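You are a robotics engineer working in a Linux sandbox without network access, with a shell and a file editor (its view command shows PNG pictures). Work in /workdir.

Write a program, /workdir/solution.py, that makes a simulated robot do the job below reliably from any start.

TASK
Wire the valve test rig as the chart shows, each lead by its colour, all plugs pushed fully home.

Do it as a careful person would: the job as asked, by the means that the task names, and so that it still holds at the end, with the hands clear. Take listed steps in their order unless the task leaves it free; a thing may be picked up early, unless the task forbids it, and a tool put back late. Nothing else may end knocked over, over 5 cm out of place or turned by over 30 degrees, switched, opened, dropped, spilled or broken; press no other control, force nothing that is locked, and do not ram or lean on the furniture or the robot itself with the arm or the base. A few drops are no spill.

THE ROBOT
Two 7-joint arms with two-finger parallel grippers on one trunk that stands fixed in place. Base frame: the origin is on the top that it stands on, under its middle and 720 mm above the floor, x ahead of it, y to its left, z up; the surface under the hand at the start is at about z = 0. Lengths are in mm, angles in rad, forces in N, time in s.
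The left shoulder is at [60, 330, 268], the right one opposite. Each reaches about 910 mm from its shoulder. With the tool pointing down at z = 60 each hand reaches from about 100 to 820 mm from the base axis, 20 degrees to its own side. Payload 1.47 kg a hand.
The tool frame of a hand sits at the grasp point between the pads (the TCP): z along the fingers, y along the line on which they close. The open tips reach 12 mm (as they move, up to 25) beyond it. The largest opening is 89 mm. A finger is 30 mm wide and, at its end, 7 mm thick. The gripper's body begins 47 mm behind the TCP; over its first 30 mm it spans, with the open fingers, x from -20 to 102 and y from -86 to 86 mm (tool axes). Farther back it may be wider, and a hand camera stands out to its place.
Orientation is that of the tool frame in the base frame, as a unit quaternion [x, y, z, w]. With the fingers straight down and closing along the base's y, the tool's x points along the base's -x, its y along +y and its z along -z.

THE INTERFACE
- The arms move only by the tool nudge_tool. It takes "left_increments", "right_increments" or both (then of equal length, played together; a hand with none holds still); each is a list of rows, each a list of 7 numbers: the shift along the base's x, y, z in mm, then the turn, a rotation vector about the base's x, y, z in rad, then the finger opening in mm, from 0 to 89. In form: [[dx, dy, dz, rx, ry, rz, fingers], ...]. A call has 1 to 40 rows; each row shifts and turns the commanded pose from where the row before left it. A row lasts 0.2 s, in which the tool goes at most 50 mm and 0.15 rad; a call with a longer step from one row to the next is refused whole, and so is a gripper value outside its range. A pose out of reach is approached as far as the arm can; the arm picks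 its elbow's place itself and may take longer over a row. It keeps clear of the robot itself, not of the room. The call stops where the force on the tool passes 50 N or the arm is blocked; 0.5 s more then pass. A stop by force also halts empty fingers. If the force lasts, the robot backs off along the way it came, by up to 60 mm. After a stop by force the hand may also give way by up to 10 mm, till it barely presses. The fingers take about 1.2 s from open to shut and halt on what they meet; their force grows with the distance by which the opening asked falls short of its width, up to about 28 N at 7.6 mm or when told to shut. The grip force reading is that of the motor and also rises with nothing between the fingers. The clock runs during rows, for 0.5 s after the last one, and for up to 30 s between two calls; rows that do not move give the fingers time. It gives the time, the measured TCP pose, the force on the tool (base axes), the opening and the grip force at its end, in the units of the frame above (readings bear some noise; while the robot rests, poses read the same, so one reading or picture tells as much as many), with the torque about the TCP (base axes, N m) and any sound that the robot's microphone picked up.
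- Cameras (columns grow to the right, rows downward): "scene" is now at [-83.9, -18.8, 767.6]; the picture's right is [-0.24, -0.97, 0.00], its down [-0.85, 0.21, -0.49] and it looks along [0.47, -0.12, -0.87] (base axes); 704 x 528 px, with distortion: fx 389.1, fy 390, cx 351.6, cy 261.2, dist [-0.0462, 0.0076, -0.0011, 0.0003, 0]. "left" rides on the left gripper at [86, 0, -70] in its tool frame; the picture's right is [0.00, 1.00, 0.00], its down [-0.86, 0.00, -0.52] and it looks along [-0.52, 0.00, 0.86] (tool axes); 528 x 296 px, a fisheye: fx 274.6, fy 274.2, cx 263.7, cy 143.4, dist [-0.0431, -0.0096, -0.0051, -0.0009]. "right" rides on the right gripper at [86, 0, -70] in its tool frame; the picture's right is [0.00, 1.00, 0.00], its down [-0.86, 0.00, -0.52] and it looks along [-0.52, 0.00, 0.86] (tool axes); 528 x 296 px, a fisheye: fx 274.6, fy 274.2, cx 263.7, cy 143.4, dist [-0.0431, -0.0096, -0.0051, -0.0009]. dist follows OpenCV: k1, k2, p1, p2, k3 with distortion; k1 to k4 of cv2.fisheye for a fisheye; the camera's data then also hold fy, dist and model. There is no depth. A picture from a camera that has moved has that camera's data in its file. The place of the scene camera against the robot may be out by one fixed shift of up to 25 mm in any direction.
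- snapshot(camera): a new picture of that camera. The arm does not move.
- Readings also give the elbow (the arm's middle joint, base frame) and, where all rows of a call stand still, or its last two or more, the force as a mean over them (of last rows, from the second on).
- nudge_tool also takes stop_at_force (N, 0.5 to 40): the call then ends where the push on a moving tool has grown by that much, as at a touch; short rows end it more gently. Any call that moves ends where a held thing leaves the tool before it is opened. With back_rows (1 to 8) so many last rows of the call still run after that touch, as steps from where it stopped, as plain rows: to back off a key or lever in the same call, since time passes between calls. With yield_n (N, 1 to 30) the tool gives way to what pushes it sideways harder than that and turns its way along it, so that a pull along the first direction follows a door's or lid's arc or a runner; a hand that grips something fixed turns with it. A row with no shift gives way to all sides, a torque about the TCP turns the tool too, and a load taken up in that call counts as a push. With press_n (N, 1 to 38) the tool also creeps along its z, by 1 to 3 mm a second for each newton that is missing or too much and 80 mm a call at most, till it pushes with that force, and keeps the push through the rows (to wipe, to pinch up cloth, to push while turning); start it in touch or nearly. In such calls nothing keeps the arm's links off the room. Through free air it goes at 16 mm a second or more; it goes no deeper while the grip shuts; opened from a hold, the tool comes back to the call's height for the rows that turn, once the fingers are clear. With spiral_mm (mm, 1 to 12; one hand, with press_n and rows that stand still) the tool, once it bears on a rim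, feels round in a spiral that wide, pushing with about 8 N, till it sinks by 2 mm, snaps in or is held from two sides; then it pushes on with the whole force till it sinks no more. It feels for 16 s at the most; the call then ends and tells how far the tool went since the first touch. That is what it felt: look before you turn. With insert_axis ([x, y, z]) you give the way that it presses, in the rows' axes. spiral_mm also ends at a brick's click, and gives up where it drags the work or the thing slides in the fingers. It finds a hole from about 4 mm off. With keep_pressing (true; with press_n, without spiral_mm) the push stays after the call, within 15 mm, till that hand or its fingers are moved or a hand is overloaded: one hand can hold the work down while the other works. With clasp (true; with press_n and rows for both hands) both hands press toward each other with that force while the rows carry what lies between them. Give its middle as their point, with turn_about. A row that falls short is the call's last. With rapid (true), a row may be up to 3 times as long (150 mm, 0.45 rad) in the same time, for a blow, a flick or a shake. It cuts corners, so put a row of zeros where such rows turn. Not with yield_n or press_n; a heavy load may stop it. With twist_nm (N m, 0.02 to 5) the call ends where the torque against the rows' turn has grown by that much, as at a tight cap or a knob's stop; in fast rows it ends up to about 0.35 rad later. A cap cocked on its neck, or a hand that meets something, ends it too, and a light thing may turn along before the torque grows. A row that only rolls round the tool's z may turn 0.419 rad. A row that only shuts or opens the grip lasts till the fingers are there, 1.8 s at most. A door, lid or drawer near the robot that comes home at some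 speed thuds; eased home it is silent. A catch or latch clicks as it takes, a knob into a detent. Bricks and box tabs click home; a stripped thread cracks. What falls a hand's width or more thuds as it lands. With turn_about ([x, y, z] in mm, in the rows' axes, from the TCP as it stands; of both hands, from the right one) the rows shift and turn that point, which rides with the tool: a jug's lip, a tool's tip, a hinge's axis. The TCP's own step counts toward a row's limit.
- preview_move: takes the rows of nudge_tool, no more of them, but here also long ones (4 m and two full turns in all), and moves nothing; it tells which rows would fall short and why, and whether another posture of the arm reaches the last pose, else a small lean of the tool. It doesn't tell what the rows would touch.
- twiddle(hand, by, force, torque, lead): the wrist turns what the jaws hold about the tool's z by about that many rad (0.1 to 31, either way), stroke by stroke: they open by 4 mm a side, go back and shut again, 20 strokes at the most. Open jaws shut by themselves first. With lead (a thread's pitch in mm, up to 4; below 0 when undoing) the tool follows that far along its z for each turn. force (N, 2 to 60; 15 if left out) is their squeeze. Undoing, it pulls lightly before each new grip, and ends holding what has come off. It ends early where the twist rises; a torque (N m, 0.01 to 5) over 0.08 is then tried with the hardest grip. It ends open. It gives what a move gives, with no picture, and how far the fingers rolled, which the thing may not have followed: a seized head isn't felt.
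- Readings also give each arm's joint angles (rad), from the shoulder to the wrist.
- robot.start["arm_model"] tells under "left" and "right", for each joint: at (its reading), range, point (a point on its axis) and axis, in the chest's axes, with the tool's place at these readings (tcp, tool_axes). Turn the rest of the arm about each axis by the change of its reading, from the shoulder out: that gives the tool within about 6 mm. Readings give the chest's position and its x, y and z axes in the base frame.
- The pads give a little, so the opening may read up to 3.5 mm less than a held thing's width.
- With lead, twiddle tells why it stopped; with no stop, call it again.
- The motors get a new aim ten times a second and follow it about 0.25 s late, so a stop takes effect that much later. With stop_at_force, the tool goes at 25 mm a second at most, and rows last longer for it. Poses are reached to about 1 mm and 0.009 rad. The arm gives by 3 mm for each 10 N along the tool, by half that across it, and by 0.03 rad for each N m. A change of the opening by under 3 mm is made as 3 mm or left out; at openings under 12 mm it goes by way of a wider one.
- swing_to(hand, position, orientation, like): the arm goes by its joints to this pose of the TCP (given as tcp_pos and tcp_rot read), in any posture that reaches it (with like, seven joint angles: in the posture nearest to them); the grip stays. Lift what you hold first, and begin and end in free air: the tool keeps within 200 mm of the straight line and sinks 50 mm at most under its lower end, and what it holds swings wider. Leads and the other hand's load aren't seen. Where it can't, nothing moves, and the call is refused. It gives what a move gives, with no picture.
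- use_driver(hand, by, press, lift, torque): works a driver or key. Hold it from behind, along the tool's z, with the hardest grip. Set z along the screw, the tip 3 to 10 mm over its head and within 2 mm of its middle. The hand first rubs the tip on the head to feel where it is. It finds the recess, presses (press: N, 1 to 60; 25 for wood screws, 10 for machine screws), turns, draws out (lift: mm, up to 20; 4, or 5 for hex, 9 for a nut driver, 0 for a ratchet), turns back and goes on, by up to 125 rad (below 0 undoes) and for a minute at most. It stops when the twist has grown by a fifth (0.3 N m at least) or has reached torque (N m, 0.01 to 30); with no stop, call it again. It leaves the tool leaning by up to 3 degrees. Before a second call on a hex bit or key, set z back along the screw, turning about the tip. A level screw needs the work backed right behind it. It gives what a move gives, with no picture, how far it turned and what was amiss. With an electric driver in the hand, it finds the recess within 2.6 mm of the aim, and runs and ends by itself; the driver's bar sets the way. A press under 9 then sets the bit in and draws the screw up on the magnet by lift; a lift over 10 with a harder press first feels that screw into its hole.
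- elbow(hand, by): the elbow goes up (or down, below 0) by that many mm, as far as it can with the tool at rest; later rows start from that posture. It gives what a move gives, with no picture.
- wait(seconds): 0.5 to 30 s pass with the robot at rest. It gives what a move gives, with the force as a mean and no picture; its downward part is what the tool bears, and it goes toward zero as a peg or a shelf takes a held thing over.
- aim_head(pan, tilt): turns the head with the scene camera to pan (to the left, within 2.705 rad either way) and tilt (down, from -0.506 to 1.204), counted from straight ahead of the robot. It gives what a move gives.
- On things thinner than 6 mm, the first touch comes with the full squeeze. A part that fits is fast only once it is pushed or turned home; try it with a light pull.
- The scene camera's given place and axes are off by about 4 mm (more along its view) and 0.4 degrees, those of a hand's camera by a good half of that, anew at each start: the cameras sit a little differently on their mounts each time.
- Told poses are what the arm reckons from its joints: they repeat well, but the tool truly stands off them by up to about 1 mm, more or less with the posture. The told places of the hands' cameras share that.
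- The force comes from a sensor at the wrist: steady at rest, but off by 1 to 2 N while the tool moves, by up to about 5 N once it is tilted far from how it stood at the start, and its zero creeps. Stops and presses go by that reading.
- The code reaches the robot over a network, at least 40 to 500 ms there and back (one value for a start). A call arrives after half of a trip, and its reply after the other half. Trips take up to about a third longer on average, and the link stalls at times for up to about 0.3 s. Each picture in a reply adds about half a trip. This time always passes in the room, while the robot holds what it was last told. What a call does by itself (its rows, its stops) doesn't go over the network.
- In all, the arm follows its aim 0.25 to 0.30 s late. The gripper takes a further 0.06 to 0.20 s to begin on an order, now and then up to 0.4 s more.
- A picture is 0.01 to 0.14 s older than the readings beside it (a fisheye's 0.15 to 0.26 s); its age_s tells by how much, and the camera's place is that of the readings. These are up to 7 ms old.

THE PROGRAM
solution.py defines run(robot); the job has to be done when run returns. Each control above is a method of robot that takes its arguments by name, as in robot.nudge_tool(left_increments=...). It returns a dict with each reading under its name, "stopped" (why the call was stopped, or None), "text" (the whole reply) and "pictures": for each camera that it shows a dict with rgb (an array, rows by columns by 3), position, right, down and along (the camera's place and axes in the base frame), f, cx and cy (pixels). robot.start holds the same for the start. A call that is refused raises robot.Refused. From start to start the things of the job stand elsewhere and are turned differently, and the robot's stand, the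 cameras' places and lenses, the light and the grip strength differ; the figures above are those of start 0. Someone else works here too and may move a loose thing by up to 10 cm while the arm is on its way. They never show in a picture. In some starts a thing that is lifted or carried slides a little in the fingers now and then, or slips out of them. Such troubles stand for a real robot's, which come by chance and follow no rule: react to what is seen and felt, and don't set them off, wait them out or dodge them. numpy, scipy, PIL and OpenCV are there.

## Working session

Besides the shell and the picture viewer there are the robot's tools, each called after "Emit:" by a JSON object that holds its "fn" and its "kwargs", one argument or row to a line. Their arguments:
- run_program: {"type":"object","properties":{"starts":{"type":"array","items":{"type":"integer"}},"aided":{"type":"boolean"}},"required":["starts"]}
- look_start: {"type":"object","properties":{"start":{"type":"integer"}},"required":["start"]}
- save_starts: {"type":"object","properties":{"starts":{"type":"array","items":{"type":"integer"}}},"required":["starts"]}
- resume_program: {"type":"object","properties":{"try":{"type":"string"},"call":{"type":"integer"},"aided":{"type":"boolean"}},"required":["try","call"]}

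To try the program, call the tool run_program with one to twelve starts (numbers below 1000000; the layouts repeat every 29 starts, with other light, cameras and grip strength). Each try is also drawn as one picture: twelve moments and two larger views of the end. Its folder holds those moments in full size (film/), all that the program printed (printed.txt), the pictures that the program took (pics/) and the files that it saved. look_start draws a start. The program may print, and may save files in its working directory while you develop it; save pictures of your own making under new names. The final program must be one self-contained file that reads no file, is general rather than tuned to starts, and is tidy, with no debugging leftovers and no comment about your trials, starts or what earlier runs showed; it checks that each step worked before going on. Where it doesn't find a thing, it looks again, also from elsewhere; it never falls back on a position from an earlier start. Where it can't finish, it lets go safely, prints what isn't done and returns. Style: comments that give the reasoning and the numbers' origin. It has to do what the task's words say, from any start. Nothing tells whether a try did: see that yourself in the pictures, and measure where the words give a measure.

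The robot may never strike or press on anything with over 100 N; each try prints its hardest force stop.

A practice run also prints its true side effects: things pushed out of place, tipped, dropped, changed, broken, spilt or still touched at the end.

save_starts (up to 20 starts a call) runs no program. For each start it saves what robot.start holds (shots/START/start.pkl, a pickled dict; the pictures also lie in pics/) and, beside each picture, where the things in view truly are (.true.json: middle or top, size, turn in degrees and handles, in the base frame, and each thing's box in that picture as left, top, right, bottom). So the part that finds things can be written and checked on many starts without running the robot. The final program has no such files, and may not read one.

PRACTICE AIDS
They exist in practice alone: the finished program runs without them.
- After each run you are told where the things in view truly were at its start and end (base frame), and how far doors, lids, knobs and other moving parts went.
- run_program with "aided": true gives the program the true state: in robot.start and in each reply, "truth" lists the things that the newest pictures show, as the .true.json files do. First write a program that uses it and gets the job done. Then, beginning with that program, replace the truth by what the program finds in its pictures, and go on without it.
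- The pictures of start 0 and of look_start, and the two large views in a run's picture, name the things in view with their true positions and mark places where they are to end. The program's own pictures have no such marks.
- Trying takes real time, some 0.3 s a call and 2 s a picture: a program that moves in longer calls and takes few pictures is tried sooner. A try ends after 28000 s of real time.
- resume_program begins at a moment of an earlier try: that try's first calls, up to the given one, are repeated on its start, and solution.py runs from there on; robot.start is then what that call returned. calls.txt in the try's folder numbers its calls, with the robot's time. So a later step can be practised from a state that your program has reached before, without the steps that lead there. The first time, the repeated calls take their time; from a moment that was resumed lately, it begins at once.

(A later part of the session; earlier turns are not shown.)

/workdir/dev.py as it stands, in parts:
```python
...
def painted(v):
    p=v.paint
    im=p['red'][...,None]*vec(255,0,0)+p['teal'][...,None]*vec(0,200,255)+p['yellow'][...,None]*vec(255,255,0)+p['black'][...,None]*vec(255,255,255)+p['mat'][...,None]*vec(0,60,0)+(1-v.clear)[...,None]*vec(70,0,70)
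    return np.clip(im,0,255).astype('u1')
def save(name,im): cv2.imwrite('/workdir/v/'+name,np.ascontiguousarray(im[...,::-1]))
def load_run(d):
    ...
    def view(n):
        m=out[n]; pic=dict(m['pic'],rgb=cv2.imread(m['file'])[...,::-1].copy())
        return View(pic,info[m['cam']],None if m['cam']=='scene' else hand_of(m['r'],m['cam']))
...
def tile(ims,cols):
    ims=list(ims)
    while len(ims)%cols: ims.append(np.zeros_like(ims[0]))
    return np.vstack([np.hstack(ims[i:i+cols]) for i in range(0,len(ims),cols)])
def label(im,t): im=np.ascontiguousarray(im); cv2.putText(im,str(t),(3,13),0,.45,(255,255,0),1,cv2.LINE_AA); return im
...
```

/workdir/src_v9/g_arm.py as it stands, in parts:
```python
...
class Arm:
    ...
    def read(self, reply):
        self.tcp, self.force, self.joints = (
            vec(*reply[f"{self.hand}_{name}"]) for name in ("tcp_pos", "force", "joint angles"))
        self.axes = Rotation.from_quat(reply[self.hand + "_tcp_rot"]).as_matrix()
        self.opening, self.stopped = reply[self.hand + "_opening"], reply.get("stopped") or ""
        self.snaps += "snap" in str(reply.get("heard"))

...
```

View /workdir/v/a.png

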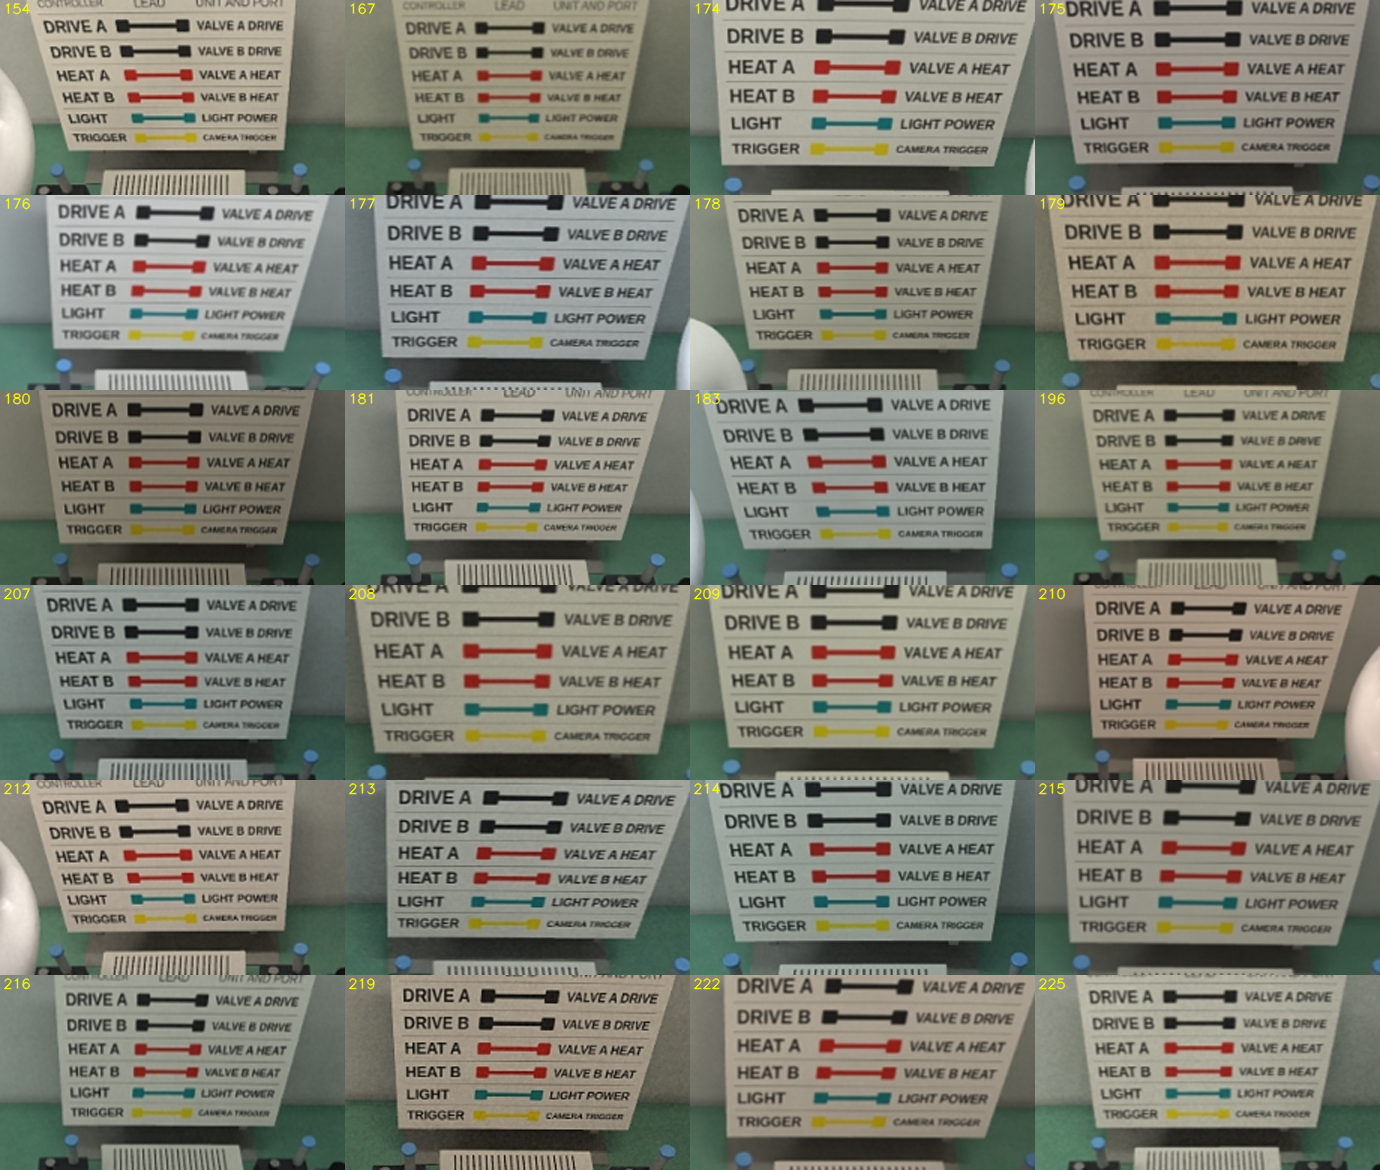

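Emit:
{"fn": "run_program", "kwargs": {
  "starts": [211,217,218,220,221,223,224,226,232,233,234,235]
}}

```text
start 211: the program ran to its end; ended at 1566 s after 942 calls; force stops 0; side effects: none; picture: runs/051_start211/film.png
truly, at the start (base frame, mm): black lead middle [292.0, -414.0, 3.0]; black plug middle [278.0, -226.0, 8.0], turned 14.0 degrees; black plug middle [304.0, -602.0, 8.0], turned 46.0 degrees; black lead middle [226.0, 119.0, 3.0]; black plug middle [227.0, -69.0, 8.0], turned 165.0 degrees; black plug middle [223.0, 308.0, 8.0], turned 172.0 degrees; red lead middle [375.0, 151.0, 3.0]; red plug middle [354.0, -25.0, 7.0], turned 167.0 degrees; red plug middle [393.0, 329.0, 7.0], turned 158.0 degrees; red lead middle [200.0, -375.0, 3.0]; red plug middle [146.0, -205.0, 7.0], turned 73.0 degrees; red plug middle [253.0, -545.0, 7.0], turned 58.0 degrees; teal lead middle [333.0, 29.0, 3.0]; teal plug middle [281.0, -144.0, 7.0], turned 148.0 degrees; teal plug middle [383.0, 202.0, 7.0], turned -46.0 degrees; yellow lead middle [382.0, -375.0, 3.0]
truly, at the end (base frame, mm): black lead middle [320.0, -294.0, 22.0]; black plug middle [419.0, -205.0, 40.0], turned -73.0 degrees; black plug middle [419.0, -365.0, 40.0], turned -92.0 degrees; black lead middle [326.0, -9.0, 28.0]; black plug middle [419.0, -115.0, 40.0], turned -93.0 degrees; black plug middle [419.0, 90.0, 40.0], turned -89.0 degrees; red lead middle [316.0, 20.0, 30.0]; red plug middle [409.0, -25.0, 40.0], turned 87.0 degrees; red plug middle [409.0, 45.0, 40.0], turned 90.0 degrees; red lead middle [319.0, -249.0, 25.0]; red plug middle [409.0, -160.0, 40.0], turned -83.0 degrees; red plug middle [409.0, -320.0, 40.0], turned -92.0 degrees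; teal lead middle [339.0, 52.0, 30.0]; teal plug middle [411.0, -70.0, 40.0], turned -94.0 degrees; teal plug middle [411.0, 177.0, 40.0], turned 88.0 degrees; yellow lead middle [327.0, -357.0, 23.0]
LIGHT POWER: no room for the fingers
All twelve plugs are home.

start 217: the program ran to its end; ended at 1730 s after 1231 calls; force stops 0; side effects: none; picture: runs/051_start217/film.png
truly, at the start (base frame, mm): black lead middle [233.0, -380.0, 3.0]; black plug middle [187.0, -198.0, 8.0], turned 24.0 degrees; black plug middle [278.0, -563.0, 8.0], turned 55.0 degrees; black lead middle [217.0, 136.0, 3.0]; black plug middle [204.0, -52.0, 8.0], turned 160.0 degrees; black plug middle [228.0, 324.0, 8.0], turned 168.0 degrees; red lead middle [312.0, -6.0, 3.0]; red plug middle [283.0, -182.0, 7.0], turned 168.0 degrees; red plug middle [339.0, 170.0, 7.0], turned 153.0 degrees; red lead middle [261.0, -243.0, 3.0]; red plug middle [258.0, -64.0, 7.0], turned 38.0 degrees; red plug middle [262.0, -421.0, 7.0], turned 24.0 degrees; teal lead middle [359.0, 95.0, 3.0]; teal plug middle [329.0, -84.0, 7.0], turned 10.0 degrees; teal plug middle [386.0, 273.0, 7.0], turned 165.0 degrees; yellow lead middle [345.0, -411.0, 3.0]
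truly, at the end (base frame, mm): black lead middle [321.0, -294.0, 20.0]; black plug middle [419.0, -205.0, 40.0], turned 86.0 degrees; black plug middle [419.0, -365.0, 40.0], turned -91.0 degrees; black lead middle [338.0, -36.0, 35.0]; black plug middle [419.0, -116.0, 40.0], turned -109.0 degrees; black plug middle [419.0, 89.0, 40.0], turned -89.0 degrees; red lead middle [325.0, 26.0, 35.0]; red plug middle [409.0, -25.0, 40.0], turned -116.0 degrees; red plug middle [409.0, 45.0, 40.0], turned 90.0 degrees; red lead middle [333.0, -220.0, 26.0]; red plug middle [409.0, -160.0, 40.0], turned 90.0 degrees; red plug middle [409.0, -320.0, 40.0], turned 92.0 degrees; teal lead middle [339.0, 58.0, 28.0]; teal plug middle [411.0, -70.0, 40.0], turned -89.0 degrees; teal plug middle [411.0, 177.0, 40.0], turned -89.0 degrees; yellow lead middle [327.0, -356.0, 22.0]
HEAT A: no way on for the right arm
LIGHT POWER: the lead snagged
VALVE B HEAT: no room for the fingers
VALVE A HEAT: the fingers did not get down to the mat
All twelve plugs are home.

start 218: the program ran to its end; ended at 1495 s after 1100 calls; force stops 0; side effects: none; picture: runs/051_start218/film.png
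truly, at the start (base frame, mm): black lead middle [284.0, -408.0, 3.0]; black plug middle [281.0, -219.0, 8.0], turned 10.0 degrees; black plug middle [284.0, -596.0, 8.0], turned 43.0 degrees; black lead middle [191.0, 28.0, 3.0]; black plug middle [157.0, -157.0, 8.0], turned 155.0 degrees; black plug middle [223.0, 214.0, 8.0], turned 161.0 degrees; red lead middle [338.0, 143.0, 3.0]; red plug middle [334.0, -35.0, 7.0], turned 174.0 degrees; red plug middle [339.0, 322.0, 7.0], turned 164.0 degrees; red lead middle [188.0, -359.0, 3.0]; red plug middle [240.0, -188.0, 7.0], turned 38.0 degrees; red plug middle [135.0, -529.0, 7.0], turned 24.0 degrees; teal lead middle [299.0, 78.0, 3.0]; teal plug middle [328.0, -100.0, 7.0], turned 28.0 degrees; teal plug middle [269.0, 256.0, 7.0], turned -176.0 degrees; yellow lead middle [369.0, -361.0, 3.0]
truly, at the end (base frame, mm): black lead middle [320.0, -294.0, 24.0]; black plug middle [419.0, -205.0, 40.0], turned 84.0 degrees; black plug middle [419.0, -365.0, 40.0], turned -91.0 degrees; black lead middle [325.0, -9.0, 32.0]; black plug middle [419.0, -115.0, 40.0], turned -163.0 degrees; black plug middle [419.0, 90.0, 40.0], turned -87.0 degrees; red lead middle [316.0, 28.0, 24.0]; red plug middle [409.0, -25.0, 40.0], turned -90.0 degrees; red plug middle [409.0, 45.0, 40.0], turned -90.0 degrees; red lead middle [318.0, -248.0, 29.0]; red plug middle [409.0, -160.0, 40.0], turned -24.0 degrees; red plug middle [409.0, -320.0, 40.0], turned -101.0 degrees; teal lead middle [339.0, 55.0, 26.0]; teal plug middle [411.0, -70.0, 40.0], turned -97.0 degrees; teal plug middle [411.0, 177.0, 40.0], turned -89.0 degrees; yellow lead middle [327.0, -357.0, 24.0]
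TRIGGER: no room for the fingers
HEAT A: no room for the fingers
HEAT A: the plug did not go into its socket
HEAT A: the plug did not go into its socket
All twelve plugs are home.

start 220: the program ran to its end; ended at 1083 s after 857 calls; force stops 0; side effects: none; picture: runs/051_start220/film.png
truly, at the start (base frame, mm): black lead middle [302.0, -266.0, 3.0]; black plug middle [297.0, -78.0, 8.0], turned 11.0 degrees; black plug middle [306.0, -454.0, 8.0], turned 44.0 degrees; black lead middle [247.0, 233.0, 3.0]; black plug middle [231.0, 45.0, 8.0], turned 160.0 degrees; black plug middle [259.0, 421.0, 8.0], turned 167.0 degrees; red lead middle [358.0, 170.0, 3.0]; red plug middle [343.0, -7.0, 7.0], turned 170.0 degrees; red plug middle [370.0, 348.0, 7.0], turned 160.0 degrees; red lead middle [171.0, -268.0, 3.0]; red plug middle [189.0, -90.0, 7.0], turned 49.0 degrees; red plug middle [152.0, -445.0, 7.0], turned 35.0 degrees; teal lead middle [297.0, 193.0, 3.0]; teal plug middle [268.0, 14.0, 7.0], turned 9.0 degrees; teal plug middle [324.0, 371.0, 7.0], turned 166.0 degrees; yellow lead middle [400.0, -339.0, 3.0]
truly, at the end (base frame, mm): black lead middle [320.0, -194.0, 23.0]; black plug middle [419.0, -105.0, 40.0], turned -75.0 degrees; black plug middle [419.0, -265.0, 40.0], turned -92.0 degrees; black lead middle [329.0, 100.0, 39.0]; black plug middle [419.0, -15.0, 40.0], turned -116.0 degrees; black plug middle [419.0, 190.0, 40.0], turned -88.0 degrees; red lead middle [330.0, 130.0, 36.0]; red plug middle [409.0, 74.0, 40.0], turned 98.0 degrees; red plug middle [409.0, 145.0, 40.0], turned -88.0 degrees; red lead middle [319.0, -148.0, 25.0]; red plug middle [409.0, -60.0, 40.0], turned 79.0 degrees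; red plug middle [409.0, -220.0, 40.0], turned -97.0 degrees; teal lead middle [338.0, 155.0, 28.0]; teal plug middle [411.0, 30.0, 40.0], turned -101.0 degrees; teal plug middle [411.0, 277.0, 40.0], turned -84.0 degrees; yellow lead middle [327.0, -259.0, 22.0]
All twelve plugs are home.

start 221: the program ran to its end; ended at 1735 s after 1029 calls; force stops 0; side effects: none; picture: runs/051_start221/film.png
truly, at the start (base frame, mm): black lead middle [319.0, -373.0, 3.0]; black plug middle [310.0, -184.0, 8.0], turned 12.0 degrees; black plug middle [325.0, -561.0, 8.0], turned 45.0 degrees; black lead middle [146.0, 61.0, 3.0]; black plug middle [164.0, -126.0, 8.0], turned 170.0 degrees; black plug middle [125.0, 249.0, 8.0], turned 177.0 degrees; red lead middle [399.0, 154.0, 5.0]; red plug middle [361.0, -22.0, 7.0], turned 161.0 degrees; red plug middle [458.0, 321.0, 7.0], turned -10.0 degrees; red lead middle [217.0, -396.0, 3.0]; red plug middle [169.0, -224.0, 7.0], turned 71.0 degrees; red plug middle [263.0, -568.0, 7.0], turned 56.0 degrees; teal lead middle [355.0, 89.0, 3.0]; teal plug middle [350.0, -92.0, 7.0], turned 163.0 degrees; teal plug middle [385.0, 267.0, 7.0], turned 170.0 degrees; yellow lead middle [368.0, -358.0, 3.0]
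truly, at the end (base frame, mm): black lead middle [320.0, -294.0, 23.0]; black plug middle [419.0, -205.0, 40.0], turned -75.0 degrees; black plug middle [419.0, -365.0, 40.0], turned -91.0 degrees; black lead middle [326.0, -9.0, 29.0]; black plug middle [419.0, -115.0, 40.0], turned 93.0 degrees; black plug middle [419.0, 90.0, 40.0], turned -85.0 degrees; red lead middle [318.0, 35.0, 22.0]; red plug middle [409.0, -25.0, 40.0], turned -92.0 degrees; red plug middle [409.0, 45.0, 40.0], turned -90.0 degrees; red lead middle [319.0, -248.0, 26.0]; red plug middle [409.0, -160.0, 40.0], turned -85.0 degrees; red plug middle [409.0, -320.0, 40.0], turned -92.0 degrees; teal lead middle [338.0, 58.0, 28.0]; teal plug middle [411.0, -70.0, 40.0], turned 147.0 degrees; teal plug middle [411.0, 177.0, 40.0], turned -90.0 degrees; yellow lead middle [328.0, -360.0, 23.0]
VALVE A HEAT: the lead snagged
All twelve plugs are home.

start 223: the program ran to its end; ended at 945 s after 795 calls; force stops 0; side effects: none; picture: runs/051_start223/film.png
truly, at the start (base frame, mm): black lead middle [235.0, -318.0, 5.0]; black plug middle [297.0, -146.0, 8.0], turned -12.0 degrees; black plug middle [173.0, -489.0, 8.0], turned 170.0 degrees; black lead middle [207.0, 84.0, 3.0]; black plug middle [182.0, -102.0, 8.0], turned 156.0 degrees; black plug middle [230.0, 271.0, 8.0], turned 164.0 degrees; red lead middle [399.0, 177.0, 3.0]; red plug middle [385.0, 0.0, 7.0], turned 170.0 degrees; red plug middle [410.0, 356.0, 7.0], turned 161.0 degrees; red lead middle [260.0, -304.0, 4.0]; red plug middle [236.0, -131.0, 7.0], turned 12.0 degrees; red plug middle [269.0, -480.0, 7.0], turned -180.0 degrees; teal lead middle [302.0, 150.0, 3.0]; teal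 plug middle [291.0, -31.0, 7.0], turned 15.0 degrees; teal plug middle [310.0, 330.0, 7.0], turned 172.0 degrees; yellow lead middle [364.0, -312.0, 3.0]
truly, at the end (base frame, mm): black lead middle [319.0, -244.0, 24.0]; black plug middle [419.0, -156.0, 40.0], turned -88.0 degrees; black plug middle [419.0, -315.0, 40.0], turned -91.0 degrees; black lead middle [326.0, 41.0, 28.0]; black plug middle [419.0, -65.0, 40.0], turned -103.0 degrees; black plug middle [419.0, 139.0, 40.0], turned -87.0 degrees; red lead middle [315.0, 75.0, 22.0]; red plug middle [409.0, 24.0, 40.0], turned 109.0 degrees; red plug middle [409.0, 95.0, 40.0], turned -88.0 degrees; red lead middle [318.0, -184.0, 33.0]; red plug middle [409.0, -111.0, 40.0], turned -93.0 degrees; red plug middle [409.0, -271.0, 40.0], turned 89.0 degrees; teal lead middle [339.0, 104.0, 26.0]; teal plug middle [411.0, -20.0, 40.0], turned 125.0 degrees; teal plug middle [411.0, 227.0, 40.0], turned -89.0 degrees; yellow lead middle [327.0, -307.0, 24.0]
All twelve plugs are home.

start 224: the program ran to its end; ended at 1892 s after 1419 calls; force stops 0; side effects: none; picture: runs/051_start224/film.png
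truly, at the start (base frame, mm): black lead middle [275.0, -302.0, 3.0]; black plug middle [279.0, -113.0, 8.0], turned 8.0 degrees; black plug middle [269.0, -490.0, 8.0], turned 84.0 degrees; black lead middle [171.0, 122.0, 3.0]; black plug middle [112.0, -57.0, 8.0], turned 147.0 degrees; black plug middle [228.0, 302.0, 8.0], turned 154.0 degrees; red lead middle [383.0, 143.0, 3.0]; red plug middle [388.0, -35.0, 7.0], turned 178.0 degrees; red plug middle [375.0, 321.0, 7.0], turned 5.0 degrees; red lead middle [195.0, -212.0, 3.0]; red plug middle [204.0, -34.0, 7.0], turned 51.0 degrees; red plug middle [184.0, -390.0, 7.0], turned 35.0 degrees; teal lead middle [358.0, 217.0, 7.0]; teal plug middle [313.0, 42.0, 7.0], turned 168.0 degrees; teal plug middle [387.0, 395.0, 7.0], turned -10.0 degrees; yellow lead middle [260.0, -208.0, 4.0]
truly, at the end (base frame, mm): black lead middle [321.0, -196.0, 21.0]; black plug middle [419.0, -105.0, 40.0], turned -86.0 degrees; black plug middle [419.0, -265.0, 40.0], turned -91.0 degrees; black lead middle [325.0, 91.0, 35.0]; black plug middle [419.0, -15.0, 40.0], turned 93.0 degrees; black plug middle [419.0, 190.0, 40.0], turned -89.0 degrees; red lead middle [313.0, 99.0, 36.0]; red plug middle [409.0, 74.0, 40.0], turned -89.0 degrees; red plug middle [409.0, 145.0, 40.0], turned -93.0 degrees; red lead middle [319.0, -148.0, 26.0]; red plug middle [409.0, -60.0, 40.0], turned 75.0 degrees; red plug middle [409.0, -220.0, 40.0], turned -93.0 degrees; teal lead middle [338.0, 153.0, 33.0]; teal plug middle [411.0, 30.0, 40.0], turned -99.0 degrees; teal plug middle [411.0, 277.0, 40.0], turned -90.0 degrees; yellow lead middle [326.0, -253.0, 27.0]
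LIGHT: the lead is not where it was seen
VALVE A HEAT: no room for the fingers
VALVE A HEAT: the fingers did not get down to the mat
VALVE B DRIVE: the fingers did not take hold cleanly
LIGHT POWER: the fingers did not get down to the mat
VALVE A HEAT: the fingers did not get down to the mat
LIGHT POWER: the fingers did not get down to the mat
VALVE A HEAT: the fingers did not get down to the mat
LIGHT POWER: the fingers did not get down to the mat
VALVE A HEAT: the fingers did not get down to the mat
VALVE A HEAT: the fingers did not get down to the mat
LIGHT POWER: the fingers did not get down to the mat
LIGHT POWER: the fingers did not get down to the mat
LIGHT POWER: the fingers did not get down to the mat
LIGHT POWER: the fingers did not get down to the mat
LIGHT POWER: the fingers did not get down to the mat
VALVE A HEAT: the fingers did not get down to the mat
VALVE A HEAT: the fingers did not get down to the mat
All twelve plugs are home.

start 226: the program ran to its end; ended at 1571 s after 982 calls; force stops 0; side effects: none; picture: runs/051_start226/film.png
truly, at the start (base frame, mm): black lead middle [246.0, -466.0, 3.0]; black plug middle [253.0, -278.0, 8.0], turned 8.0 degrees; black plug middle [237.0, -655.0, 8.0], turned 40.0 degrees; black lead middle [162.0, 7.0, 3.0]; black plug middle [133.0, -179.0, 8.0], turned 156.0 degrees; black plug middle [188.0, 194.0, 8.0], turned 163.0 degrees; red lead middle [303.0, 65.0, 3.0]; red plug middle [297.0, -112.0, 7.0], turned 173.0 degrees; red plug middle [306.0, 244.0, 7.0], turned 164.0 degrees; red lead middle [209.0, -374.0, 3.0]; red plug middle [212.0, -195.0, 7.0], turned 58.0 degrees; red plug middle [205.0, -552.0, 7.0], turned 39.0 degrees; teal lead middle [235.0, 74.0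, 3.0]; teal plug middle [241.0, -106.0, 7.0], turned 20.0 degrees; teal plug middle [228.0, 254.0, 7.0], turned 177.0 degrees; yellow lead middle [331.0, -442.0, 3.0]
truly, at the end (base frame, mm): black lead middle [270.0, -344.0, 24.0]; black plug middle [369.0, -255.0, 40.0], turned -86.0 degrees; black plug middle [369.0, -415.0, 40.0], turned -92.0 degrees; black lead middle [276.0, -59.0, 28.0]; black plug middle [369.0, -165.0, 40.0], turned -115.0 degrees; black plug middle [369.0, 40.0, 40.0], turned -88.0 degrees; red lead middle [264.0, -25.0, 22.0]; red plug middle [359.0, -76.0, 40.0], turned -103.0 degrees; red plug middle [359.0, -5.0, 40.0], turned -88.0 degrees; red lead middle [273.0, -292.0, 42.0]; red plug middle [359.0, -211.0, 40.0], turned -85.0 degrees; red plug middle [359.0, -370.0, 40.0], turned -91.0 degrees; teal lead middle [289.0, 4.0, 27.0]; teal plug middle [361.0, -120.0, 40.0], turned 151.0 degrees; teal plug middle [361.0, 127.0, 40.0], turned -88.0 degrees; yellow lead middle [277.0, -403.0, 21.0]
VALVE B HEAT: the fingers did not get down to the mat
All twelve plugs are home.

start 232: the program ran to its end; ended at 1690 s after 1275 calls; force stops 0; side effects: none; picture: runs/051_start232/film.png
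truly, at the start (base frame, mm): black lead middle [288.0, -375.0, 3.0]; black plug middle [298.0, -186.0, 8.0], turned 7.0 degrees; black plug middle [277.0, -563.0, 8.0], turned 39.0 degrees; black lead middle [202.0, 99.0, 3.0]; black plug middle [197.0, -89.0, 8.0], turned 163.0 degrees; black plug middle [203.0, 288.0, 8.0], turned 171.0 degrees; red lead middle [375.0, 128.0, 3.0]; red plug middle [364.0, -50.0, 7.0], turned 171.0 degrees; red plug middle [384.0, 306.0, 7.0], turned 162.0 degrees; red lead middle [164.0, -257.0, 3.0]; red plug middle [160.0, -78.0, 7.0], turned 56.0 degrees; red plug middle [166.0, -435.0, 7.0], turned 41.0 degrees; teal lead middle [291.0, 119.0, 3.0]; teal plug middle [268.0, -60.0, 7.0], turned 11.0 degrees; teal plug middle [313.0, 298.0, 7.0], turned 167.0 degrees; yellow lead middle [363.0, -415.0, 3.0]
truly, at the end (base frame, mm): black lead middle [319.0, -293.0, 24.0]; black plug middle [419.0, -205.0, 40.0], turned 87.0 degrees; black plug middle [419.0, -365.0, 40.0], turned -94.0 degrees; black lead middle [327.0, -9.0, 26.0]; black plug middle [419.0, -115.0, 40.0], turned 96.0 degrees; black plug middle [419.0, 90.0, 40.0], turned -88.0 degrees; red lead middle [314.0, 22.0, 22.0]; red plug middle [409.0, -25.0, 40.0], turned 97.0 degrees; red plug middle [409.0, 45.0, 40.0], turned -88.0 degrees; red lead middle [331.0, -257.0, 28.0]; red plug middle [409.0, -160.0, 40.0], turned 84.0 degrees; red plug middle [409.0, -320.0, 40.0], turned -90.0 degrees; teal lead middle [339.0, 54.0, 28.0]; teal plug middle [411.0, -70.0, 40.0], turned -97.0 degrees; teal plug middle [411.0, 177.0, 40.0], turned -89.0 degrees; yellow lead middle [327.0, -357.0, 24.0]
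HEAT A: the lead is not where it was seen
TRIGGER: the lead is not where it was seen
TRIGGER: the lead is not where it was seen
DRIVE B: the lead is not where it was seen
DRIVE B: the lead is not where it was seen
TRIGGER: the lead is not where it was seen
TRIGGER: the lead is not where it was seen
VALVE A HEAT: the lead is not where it was seen
VALVE A HEAT: the lead is not where it was seen
VALVE B HEAT: the lead is not where it was seen
VALVE B HEAT: the lead is not where it was seen
LIGHT POWER: the lead is not where it was seen
VALVE B HEAT: the lead is not where it was seen
VALVE B HEAT: the lead is not where it was seen
All twelve plugs are home.

start 233: the program ran to its end; ended at 1170 s after 935 calls; force stops 0; side effects: none; picture: runs/051_start233/film.png
truly, at the start (base frame, mm): black lead middle [308.0, -315.0, 3.0]; black plug middle [305.0, -127.0, 8.0], turned 10.0 degrees; black plug middle [308.0, -503.0, 8.0], turned 43.0 degrees; black lead middle [137.0, 100.0, 3.0]; black plug middle [81.0, -80.0, 8.0], turned 147.0 degrees; black plug middle [190.0, 281.0, 8.0], turned 155.0 degrees; red lead middle [347.0, 198.0, 3.0]; red plug middle [332.0, 21.0, 7.0], turned 170.0 degrees; red plug middle [359.0, 376.0, 7.0], turned 160.0 degrees; red lead middle [210.0, -243.0, 3.0]; red plug middle [243.0, -68.0, 7.0], turned 44.0 degrees; red plug middle [176.0, -418.0, 7.0], turned 30.0 degrees; teal lead middle [235.0, 209.0, 3.0]; teal plug middle [281.0, 34.0, 7.0], turned 33.0 degrees; teal plug middle [187.0, 383.0, 7.0], turned -170.0 degrees; yellow lead middle [394.0, -336.0, 3.0]
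truly, at the end (base frame, mm): black lead middle [320.0, -194.0, 23.0]; black plug middle [419.0, -105.0, 40.0], turned -69.0 degrees; black plug middle [419.0, -265.0, 40.0], turned -91.0 degrees; black lead middle [326.0, 83.0, 40.0]; black plug middle [419.0, -15.0, 40.0], turned 88.0 degrees; black plug middle [419.0, 190.0, 40.0], turned 91.0 degrees; red lead middle [314.0, 125.0, 23.0]; red plug middle [409.0, 75.0, 40.0], turned -95.0 degrees; red plug middle [409.0, 145.0, 40.0], turned -90.0 degrees; red lead middle [318.0, -148.0, 29.0]; red plug middle [409.0, -60.0, 40.0], turned -76.0 degrees; red plug middle [409.0, -220.0, 40.0], turned -91.0 degrees; teal lead middle [339.0, 154.0, 27.0]; teal plug middle [411.0, 30.0, 40.0], turned -104.0 degrees; teal plug middle [411.0, 277.0, 40.0], turned -88.0 degrees; yellow lead middle [328.0, -252.0, 22.0]
TRIGGER: the left arm was held up
TRIGGER: the left arm was held up
All twelve plugs are home.

start 234: the program ran to its end; ended at 1144 s after 842 calls; force stops 0; side effects: none; picture: runs/051_start234/film.png
truly, at the start (base frame, mm): black lead middle [303.0, -408.0, 3.0]; black plug middle [300.0, -219.0, 8.0], turned 11.0 degrees; black plug middle [303.0, -596.0, 8.0], turned 43.0 degrees; black lead middle [165.0, -3.0, 3.0]; black plug middle [114.0, -185.0, 8.0], turned 149.0 degrees; black plug middle [213.0, 179.0, 8.0], turned 156.0 degrees; red lead middle [371.0, 82.0, 3.0]; red plug middle [359.0, -95.0, 7.0], turned 171.0 degrees; red plug middle [380.0, 260.0, 7.0], turned 161.0 degrees; red lead middle [224.0, -388.0, 3.0]; red plug middle [199.0, -211.0, 7.0], turned 63.0 degrees; red plug middle [248.0, -564.0, 7.0], turned 49.0 degrees; teal lead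 middle [277.0, 83.0, 3.0]; teal plug middle [289.0, -97.0, 7.0], turned 22.0 degrees; teal plug middle [264.0, 263.0, 7.0], turned 179.0 degrees; yellow lead middle [404.0, -437.0, 3.0]
truly, at the end (base frame, mm): black lead middle [320.0, -293.0, 23.0]; black plug middle [419.0, -205.0, 40.0], turned -74.0 degrees; black plug middle [419.0, -365.0, 40.0], turned -90.0 degrees; black lead middle [326.0, -9.0, 29.0]; black plug middle [419.0, -115.0, 40.0], turned -93.0 degrees; black plug middle [419.0, 90.0, 40.0], turned -88.0 degrees; red lead middle [314.0, 24.0, 22.0]; red plug middle [409.0, -25.0, 40.0], turned -99.0 degrees; red plug middle [409.0, 45.0, 39.0], turned -85.0 degrees; red lead middle [319.0, -249.0, 25.0]; red plug middle [408.0, -160.0, 39.0], turned -64.0 degrees; red plug middle [409.0, -320.0, 40.0], turned -92.0 degrees; teal lead middle [339.0, 54.0, 26.0]; teal plug middle [411.0, -70.0, 40.0], turned -106.0 degrees; teal plug middle [411.0, 177.0, 40.0], turned -89.0 degrees; yellow lead middle [329.0, -361.0, 23.0]
All twelve plugs are home.

start 235: the program ran to its end; ended at 1211 s after 795 calls; force stops 0; side effects: none; picture: runs/051_start235/film.png
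truly, at the start (base frame, mm): black lead middle [172.0, -261.0, 3.0]; black plug middle [170.0, -72.0, 8.0], turned 11.0 degrees; black plug middle [173.0, -449.0, 8.0], turned 43.0 degrees; black lead middle [185.0, 112.0, 3.0]; black plug middle [208.0, -75.0, 8.0], turned 171.0 degrees; black plug middle [160.0, 299.0, 8.0], turned 179.0 degrees; red lead middle [363.0, 101.0, 3.0]; red plug middle [379.0, -76.0, 7.0], turned 180.0 degrees; red plug middle [345.0, 278.0, 7.0], turned 170.0 degrees; red lead middle [277.0, -347.0, 3.0]; red plug middle [300.0, -170.0, 7.0], turned 48.0 degrees; red plug middle [253.0, -523.0, 7.0], turned 33.0 degrees; teal lead middle [264.0, 118.0, 3.0]; teal plug middle [297.0, -60.0, 7.0], turned 29.0 degrees; teal plug middle [229.0, 295.0, 7.0], turned -175.0 degrees; yellow lead middle [369.0, -404.0, 3.0]
truly, at the end (base frame, mm): black lead middle [319.0, -294.0, 26.0]; black plug middle [419.0, -205.0, 40.0], turned -79.0 degrees; black plug middle [419.0, -365.0, 40.0], turned -93.0 degrees; black lead middle [325.0, -8.0, 37.0]; black plug middle [419.0, -115.0, 40.0], turned -94.0 degrees; black plug middle [419.0, 90.0, 40.0], turned -87.0 degrees; red lead middle [314.0, 24.0, 23.0]; red plug middle [409.0, -26.0, 40.0], turned -98.0 degrees; red plug middle [409.0, 45.0, 40.0], turned -89.0 degrees; red lead middle [320.0, -249.0, 24.0]; red plug middle [409.0, -160.0, 39.0], turned 32.0 degrees; red plug middle [409.0, -320.0, 40.0], turned -92.0 degrees; teal lead middle [339.0, 54.0, 27.0]; teal plug middle [411.0, -70.0, 40.0], turned -99.0 degrees; teal plug middle [411.0, 177.0, 40.0], turned -92.0 degrees; yellow lead middle [327.0, -357.0, 24.0]
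All twelve plugs are home.
```

```bash
cd /workdir; diff -r src src_v9 && echo same; grep -E "^RIG" runs/051_*/log.txt | cut -c10-; grep -E "^DO|^PRINT|STANCE" runs/051_start232/log.txt | sed -E 's/socket \[[^]]*\] aim \[[^]]*\]//; s/  +/ /g' | cut -c1-150
```

```text
same
start211/log.txt:RIG [ 422.9 -138.1    0. ] 0.1718873385392469 [ 6.  -4.4 -2.4] [array([1.1, 0.6, 4.6]), array([-0.6,  0.3, -1.3])]
start217/log.txt:RIG [ 424.  -138.1    0. ] 1.2424041724466862e-17 [  4.5 -13.9  -9.1] [array([ 0.7, -4.2,  1.1]), array([ 0.6, -0.4,  4.9])]
start218/log.txt:RIG [ 424. -137.    0.] -0.3008028424436822 [ 2.  -3.8 -4.9] [array([0.4, 1.1, 5.1]), array([-0.4,  0.7,  0. ])]
start220/log.txt:RIG [423.1 -38.2   0. ] 0.08594366926962348 [ 0.5 -5.4 -3.6] [array([ 1.7, -1. , -0. ]), array([ 0.7,  0.1, -1.4])]
start221/log.txt:RIG [ 422.9 -137.4    0. ] 0.1289155039044352 [ -2.5  -9.7 -25.3] [array([-1.1,  0.5,  0.5]), array([3.1, 0.4, 5.7])]
start223/log.txt:RIG [423.5 -88.8   0. ] -0.042971834634811794 [ -5.5  -4.2 -16.7] [array([-1.5, -0.4, -1.5]), array([-1. , -1. , -1.2])]
start224/log.txt:RIG [424.1 -37.9   0. ] -0.08594366926962344 [ 7.5 -1.9 -3. ] [array([ 1.2, -0.9,  4.7]), array([ 0.5, -1.3,  7.7])]
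start226/log.txt:RIG [ 372.6 -188.     0. ] 0.171887338539247 [ -1.5 -10.7 -11.7] [array([-1.6,  2.1,  0.7]), array([2. , 0.3, 2.4])]
start232/log.txt:RIG [ 423.6 -138.5    0. ] 0.2148591731740587 [ -5.5 -10.8  -3.4] [array([ 0.5, -0.5, -0.2]), array([-0.8, -2.4,  4.9])]
start233/log.txt:RIG [424.  -37.5   0. ] 0.08594366926962353 [ 0.5 -1.5 -7. ] [array([-0. ,  1.1,  3.8]), array([ 2.3,  1.9, -0.8])]
start234/log.txt:RIG [ 423.6 -137.9    0. ] 0.17188733853924693 [ 2.5 -9.7 -8.2] [array([-0.1,  2.1,  1.4]), array([0.7, 0.9, 0.2])]
start235/log.txt:RIG [ 423.4 -137.9    0. ] 0.17188733853924698 [  1.    1.  -18.5] [array([-0.9,  3. ,  0.4]), array([ 0.9, -0.3,  1. ])]
DO 39 tow left HEAT A [-59.2 92. 29.1 72.8 32.1 0. ] [-98.4 84. 29.1 90. 32.1 0. ] BODY
PRINT HEAT A: the lead is not where it was seen
DO 55 tow left HEAT A [-55.1 135.1 29.1 69.3 32.1 0. ] [-94.3 127.1 29.1 86.5 32.1 0. ]
DO 84 connect right HEAT A [-97.6 90.5 27.1 -93.6 10. 0. ]
DO 133 connect left TRIGGER [ -79.2 -107. 27.1 94.3 10. 0. ]
PRINT TRIGGER: the lead is not where it was seen
DO 149 connect left TRIGGER [ -79. -107.1 27.1 95. 10. 0. ]
PRINT TRIGGER: the lead is not where it was seen
DO 164 connect right LIGHT [-153.9 90.9 27.1 -95.7 10. 0. ]
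DO 213 connect right DRIVE A [-226.2 68.3 27.1 -90. 10. 0. ]
DO 269 connect left DRIVE B [-127.6 -64.2 27.1 85.7 10. 0. ]
PRINT DRIVE B: the lead is not where it was seen
DO 284 connect left DRIVE B [-126.8 -64.8 27.1 87.1 10. 0. ]
PRINT DRIVE B: the lead is not where it was seen
DO 299 connect left HEAT B [-262.3 52.3 27.1 88.6 10. 0. ]
DO 354 tow left TRIGGER [ -75.2 -161.5 26.3 279.1 5.7 0. ] [ -83.1 -185.5 26.3 275.6 5.7 0. ]
DO 389 connect left TRIGGER [ -88.6 -132. 27.1 96.4 10. 0. ]
PRINT TRIGGER: the lead is not where it was seen
DO 405 connect left TRIGGER [ -88.3 -132.1 27.1 97.2 10. 0. ]
PRINT TRIGGER: the lead is not where it was seen
DO 420 tow left TRIGGER [ -83.4 -185.5 26.3 280.4 5.7 0. ] [ -75.7 -209.6 26.3 284.3 5.7 0. ]
DO 457 connect right TRIGGER [ -88.4 -156.2 27.1 104.3 10. 0. ]
DO 508 tow right DRIVE B [-123.4 -185.5 26.3 279.9 5.7 0. ] [-162.2 -161.4 26.3 261.4 5.7 0. ]
DO 537 connect left DRIVE B [-131.6 -46.9 27.1 65.7 10. 0. ]
DO 591 connect left VALVE A HEAT [-68.3 374.3 27.8 59.3 14. 0. ]
PRINT VALVE A HEAT: the lead is not where it was seen
DO 610 connect left VALVE A HEAT [-67. 377.6 27.8 59.3 14. 0. ]
PRINT VALVE A HEAT: the lead is not where it was seen
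DO 629 tow left VALVE B HEAT [-176.9 -177.1 26.3 61.1 5.7 0. ] [-151.3 -57.6 26.3 81.2 5.7 0. ]
DO 662 connect left VALVE B HEAT [-176.4 -99.1 27.1 117.9 10. 0. ]
PRINT VALVE B HEAT: the lead is not where it was seen
DO 680 connect left VALVE B HEAT [-176.4 -99. 27.1 118.6 10. 0. ]
PRINT VALVE B HEAT: the lead is not where it was seen
DO 697 connect left VALVE A DRIVE [-209.3 280.2 27.1 112.2 10. 0. ]
DO 754 connect left LIGHT POWER [-128.1 345.7 27.1 80. 10. 0. ]
PRINT LIGHT POWER: the lead is not where it was seen
DO 773 connect left LIGHT POWER [-129.8 347.2 27.1 81.4 10. 0. ]
DO 822 connect right CAMERA TRIGGER [ -68.7 -392.5 27.1 -71.4 10. 0. ]
DO 871 connect right VALVE B DRIVE [-159.1 -296.6 27.8 -75. 14. 0. ]
DO 930 tow left VALVE A HEAT [-90.9 329.9 26.3 237.4 5.7 0. ] [-114.9 338. 26.3 237.4 5.7 0. ]
DO 961 connect left VALVE A HEAT [-89.6 380.6 27.8 60.7 14. 0. ]
DO 1017 tow left VALVE B HEAT [-155.5 -129.4 26.3 315.4 5.7 0. ] [-163.4 -105.4 26.3 315.4 5.7 0. ]
DO 1046 connect left VALVE B HEAT [-194. -82.2 27.1 117.1 10. 0. ]
PRINT VALVE B HEAT: the lead is not where it was seen
DO 1064 connect left VALVE B HEAT [-194. -82.2 27.1 117.1 10. 0. ]
PRINT VALVE B HEAT: the lead is not where it was seen
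DO 1081 tow left VALVE B HEAT [-164.5 -126.6 26.3 316.9 5.7 0. ] [-220.5 -118.4 26.3 316.9 5.7 0. ]
DO 1112 tow left VALVE B HEAT [-249.2 -113.3 26.3 -126.4 5.7 0. ] [-223.9 -107. 26.3 -161. 5.7 0. ] BODY
DO 1146 tow left VALVE B HEAT [-231.3 -103.4 26.3 -126.4 5.7 0. ] [-239.2 -79.3 26.3 -126.4 5.7 0. ] BODY
DO 1179 connect right VALVE B HEAT [-240.8 -80.3 27.1 -135. 10. 0. ]
PRINT All twelve plugs are home.
```

```bash
cd /workdir && grep -E "^DO|^PRINT|STANCE" runs/051_start224/log.txt | sed -E 's/socket \[[^]]*\] aim \[[^]]*\]//; s/  +/ /g' | cut -c1-150; grep -H "INSPECT.*False" runs/051_*/log.txt; grep -H STANCE runs/051_*/log.txt | cut -c10-
```

```text
DO 39 tow left HEAT A [-38.4 52.1 29.1 38.3 32.1 0. ] [-92. 26.8 29.1 89.9 32.1 0. ]
DO 70 tow left DRIVE A [-285.6 57.2 26.3 -113.7 5.7 0. ] [-245.7 81.3 26.3 -113.7 5.7 0. ]
DO 103 connect right HEAT A [-95.6 -12.9 27.1 -91.4 10. 0. ]
DO 156 connect left TRIGGER [-146.8 -0. 27.1 87.1 10. 0. ]
DO 211 connect left DRIVE B [-145.4 -95. 27.1 87.9 10. 0. ]
DO 264 connect right LIGHT [-104.9 89. 27.1 -102.1 10. 0. ]
PRINT LIGHT: the lead is not where it was seen
DO 291 connect right LIGHT [-105.2 89.6 27.1 -101.4 10. 0. ]
DO 342 connect right DRIVE A [-268.8 24.3 27.1 -114.3 10. 0. ]
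DO 402 connect left HEAT B [-219.6 -6.5 27.1 86.4 10. 0. ]
DO 451 connect left VALVE A HEAT [-77.5 320.4 27.8 57.9 14. 0. ]
PRINT VALVE A HEAT: no room for the fingers
DO 466 tow left VALVE A HEAT [-110.2 258.4 26.3 256.4 5.7 0. ] [-102.1 234.4 26.3 256.4 5.7 0. ]
DO 498 connect left VALVE A HEAT [-80.7 302.1 27.8 75.7 14. 0. ]
PRINT VALVE A HEAT: the fingers did not get down to the mat
DO 531 connect right VALVE B HEAT [-225.6 -267. 27.1 -109.3 10. 0. ]
DO 606 connect left VALVE A DRIVE [-192.4 286.9 27.1 107.9 10. 0. ]
DO 662 connect right VALVE B DRIVE [-153.9 -343.9 27.8 -91.4 14. 0. ]
PRINT VALVE B DRIVE: the fingers did not take hold cleanly
DO 697 tow right VALVE B DRIVE [-143.9 -270.5 26.3 91.3 5.7 0. ] [-119.9 -294.5 26.3 91.3 5.7 0. ]
DO 730 connect right VALVE B DRIVE [-129. -357.7 27.8 -97.2 14. 0. ]
DO 790 connect right CAMERA TRIGGER [-163.9 -309.6 27.1 -77.1 10. 0. ]
DO 845 connect left LIGHT POWER [-102.4 327.8 27.1 67.8 10. 0. ]
PRINT LIGHT POWER: the fingers did not get down to the mat
DO 868 tow left VALVE A HEAT [-134.9 228.3 26.3 248.7 5.7 0. ] [-190.7 156.1 26.3 246. 5.7 0. ]
DO 902 connect left VALVE A HEAT [-149. 244.1 27.8 45. 14. 0. ]
PRINT VALVE A HEAT: the fingers did not get down to the mat
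DO 927 connect left LIGHT POWER [-164.1 258.3 27.1 57.9 10. 0. ]
PRINT LIGHT POWER: the fingers did not get down to the mat
DO 951 connect left VALVE A HEAT [-148.5 243.8 27.8 43.6 14. 0. ]
PRINT VALVE A HEAT: the fingers did not get down to the mat
DO 975 connect left LIGHT POWER [-166.8 259.5 27.1 59.3 10. 0. ]
PRINT LIGHT POWER: the fingers did not get down to the mat
DO 998 tow left VALVE A HEAT [-171.8 215.7 26.3 230.1 5.7 0. ] [-147.8 207.7 26.3 230.1 5.7 0. ]
PRINT VALVE A HEAT: the fingers did not get down to the mat
DO 1024 tow left VALVE A HEAT [-171.8 215.7 26.3 231. 5.7 0. ] [-147.8 207.8 26.3 231. 5.7 0. ]
PRINT VALVE A HEAT: the fingers did not get down to the mat
DO 1050 tow right LIGHT POWER [-181.1 228.2 26.3 247.2 5.7 0. ] [-205.2 252.2 26.3 247.2 5.7 0. ]
PRINT LIGHT POWER: the fingers did not get down to the mat
DO 1074 tow right LIGHT POWER [-188.2 213.2 26.3 247. 5.7 0. ] [-212.2 237.2 26.3 247. 5.7 0. ]
PRINT LIGHT POWER: the fingers did not get down to the mat
DO 1098 tow right LIGHT POWER [-181.4 228.3 26.3 251.3 5.7 0. ] [-205.4 252.3 26.3 251.3 5.7 0. ]
PRINT LIGHT POWER: the fingers did not get down to the mat
DO 1122 tow right LIGHT POWER [-187.1 213.2 26.3 246.9 5.7 0. ] [-211.1 237.2 26.3 246.9 5.7 0. ]
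PRINT LIGHT POWER: the fingers did not get down to the mat
DO 1145 tow left LIGHT POWER [-189.8 206.8 26.3 67. 5.7 0. ] [-213.9 230.7 26.3 67. 5.7 0. ]
PRINT LIGHT POWER: the fingers did not get down to the mat
DO 1168 tow left VALVE A HEAT [-178.1 210. 26.3 240.1 5.7 0. ] [-154.1 202.1 26.3 240.1 5.7 0. ]
PRINT VALVE A HEAT: the fingers did not get down to the mat
DO 1193 tow left VALVE A HEAT [-178.1 210. 26.3 240.1 5.7 0. ] [-154.1 202.1 26.3 240.1 5.7 0. ]
PRINT VALVE A HEAT: the fingers did not get down to the mat
DO 1218 tow left VALVE A HEAT [-181.6 204. 26.3 60.1 5.7 0. ] [-157.6 196. 26.3 60.1 5.7 0. ]
DO 1246 connect left VALVE A HEAT [-131.6 249.4 27.8 49.3 14. 0. ]
DO 1294 tow left LIGHT POWER [-210.6 153.4 26.3 282.8 5.7 0. ] [-218.6 129.4 26.3 283. 5.7 0. ]
DO 1327 connect left LIGHT POWER [-203.9 247.7 27.1 72.1 10. 0. ]
PRINT All twelve plugs are home.
runs/051_start217/log.txt:INSPECT VALVE B HEAT False
runs/051_start217/log.txt:INSPECT VALVE B HEAT False
runs/051_start221/log.txt:INSPECT VALVE B HEAT False
```

```bash
cd /workdir && awk '/^DO/{d=$0} /snap left/{l=$0} /not where/{print l}' runs/051_start232/log.txt; cat > t102.py <<'E'
exec(open('dev.py').read())
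ims=[]
for a in sys.argv[1:]:
    if '_' in a: rig,M,view=load_run('runs/'+a); tag=a[9:]; continue
    n=int(a); v=view(n); ims+= [label(v.picture['rgb'].copy(),f"{tag}: {n} {M[n]['who']}"), painted(v)]
save('a.png',tile(ims,4))
E
python t102.py 051_start232 $(awk '/snap left/{l=$1} /not where/{print l}' runs/051_start232/log.txt | sed -n '1p;2p;4p;8p;10p;12p')
```

```text
46 hover<tow snap left
140 hover<connect snap left
155 hover<connect snap left
275 hover<connect snap left
290 hover<connect snap left
396 hover<connect snap left
411 hover<connect snap left
600 come_near<pick_up snap left
619 come_near<pick_up snap left
670 hover<connect snap left
687 hover<connect snap left
763 come_near<pick_up snap left
1054 hover<connect snap left
1071 hover<connect snap left
```

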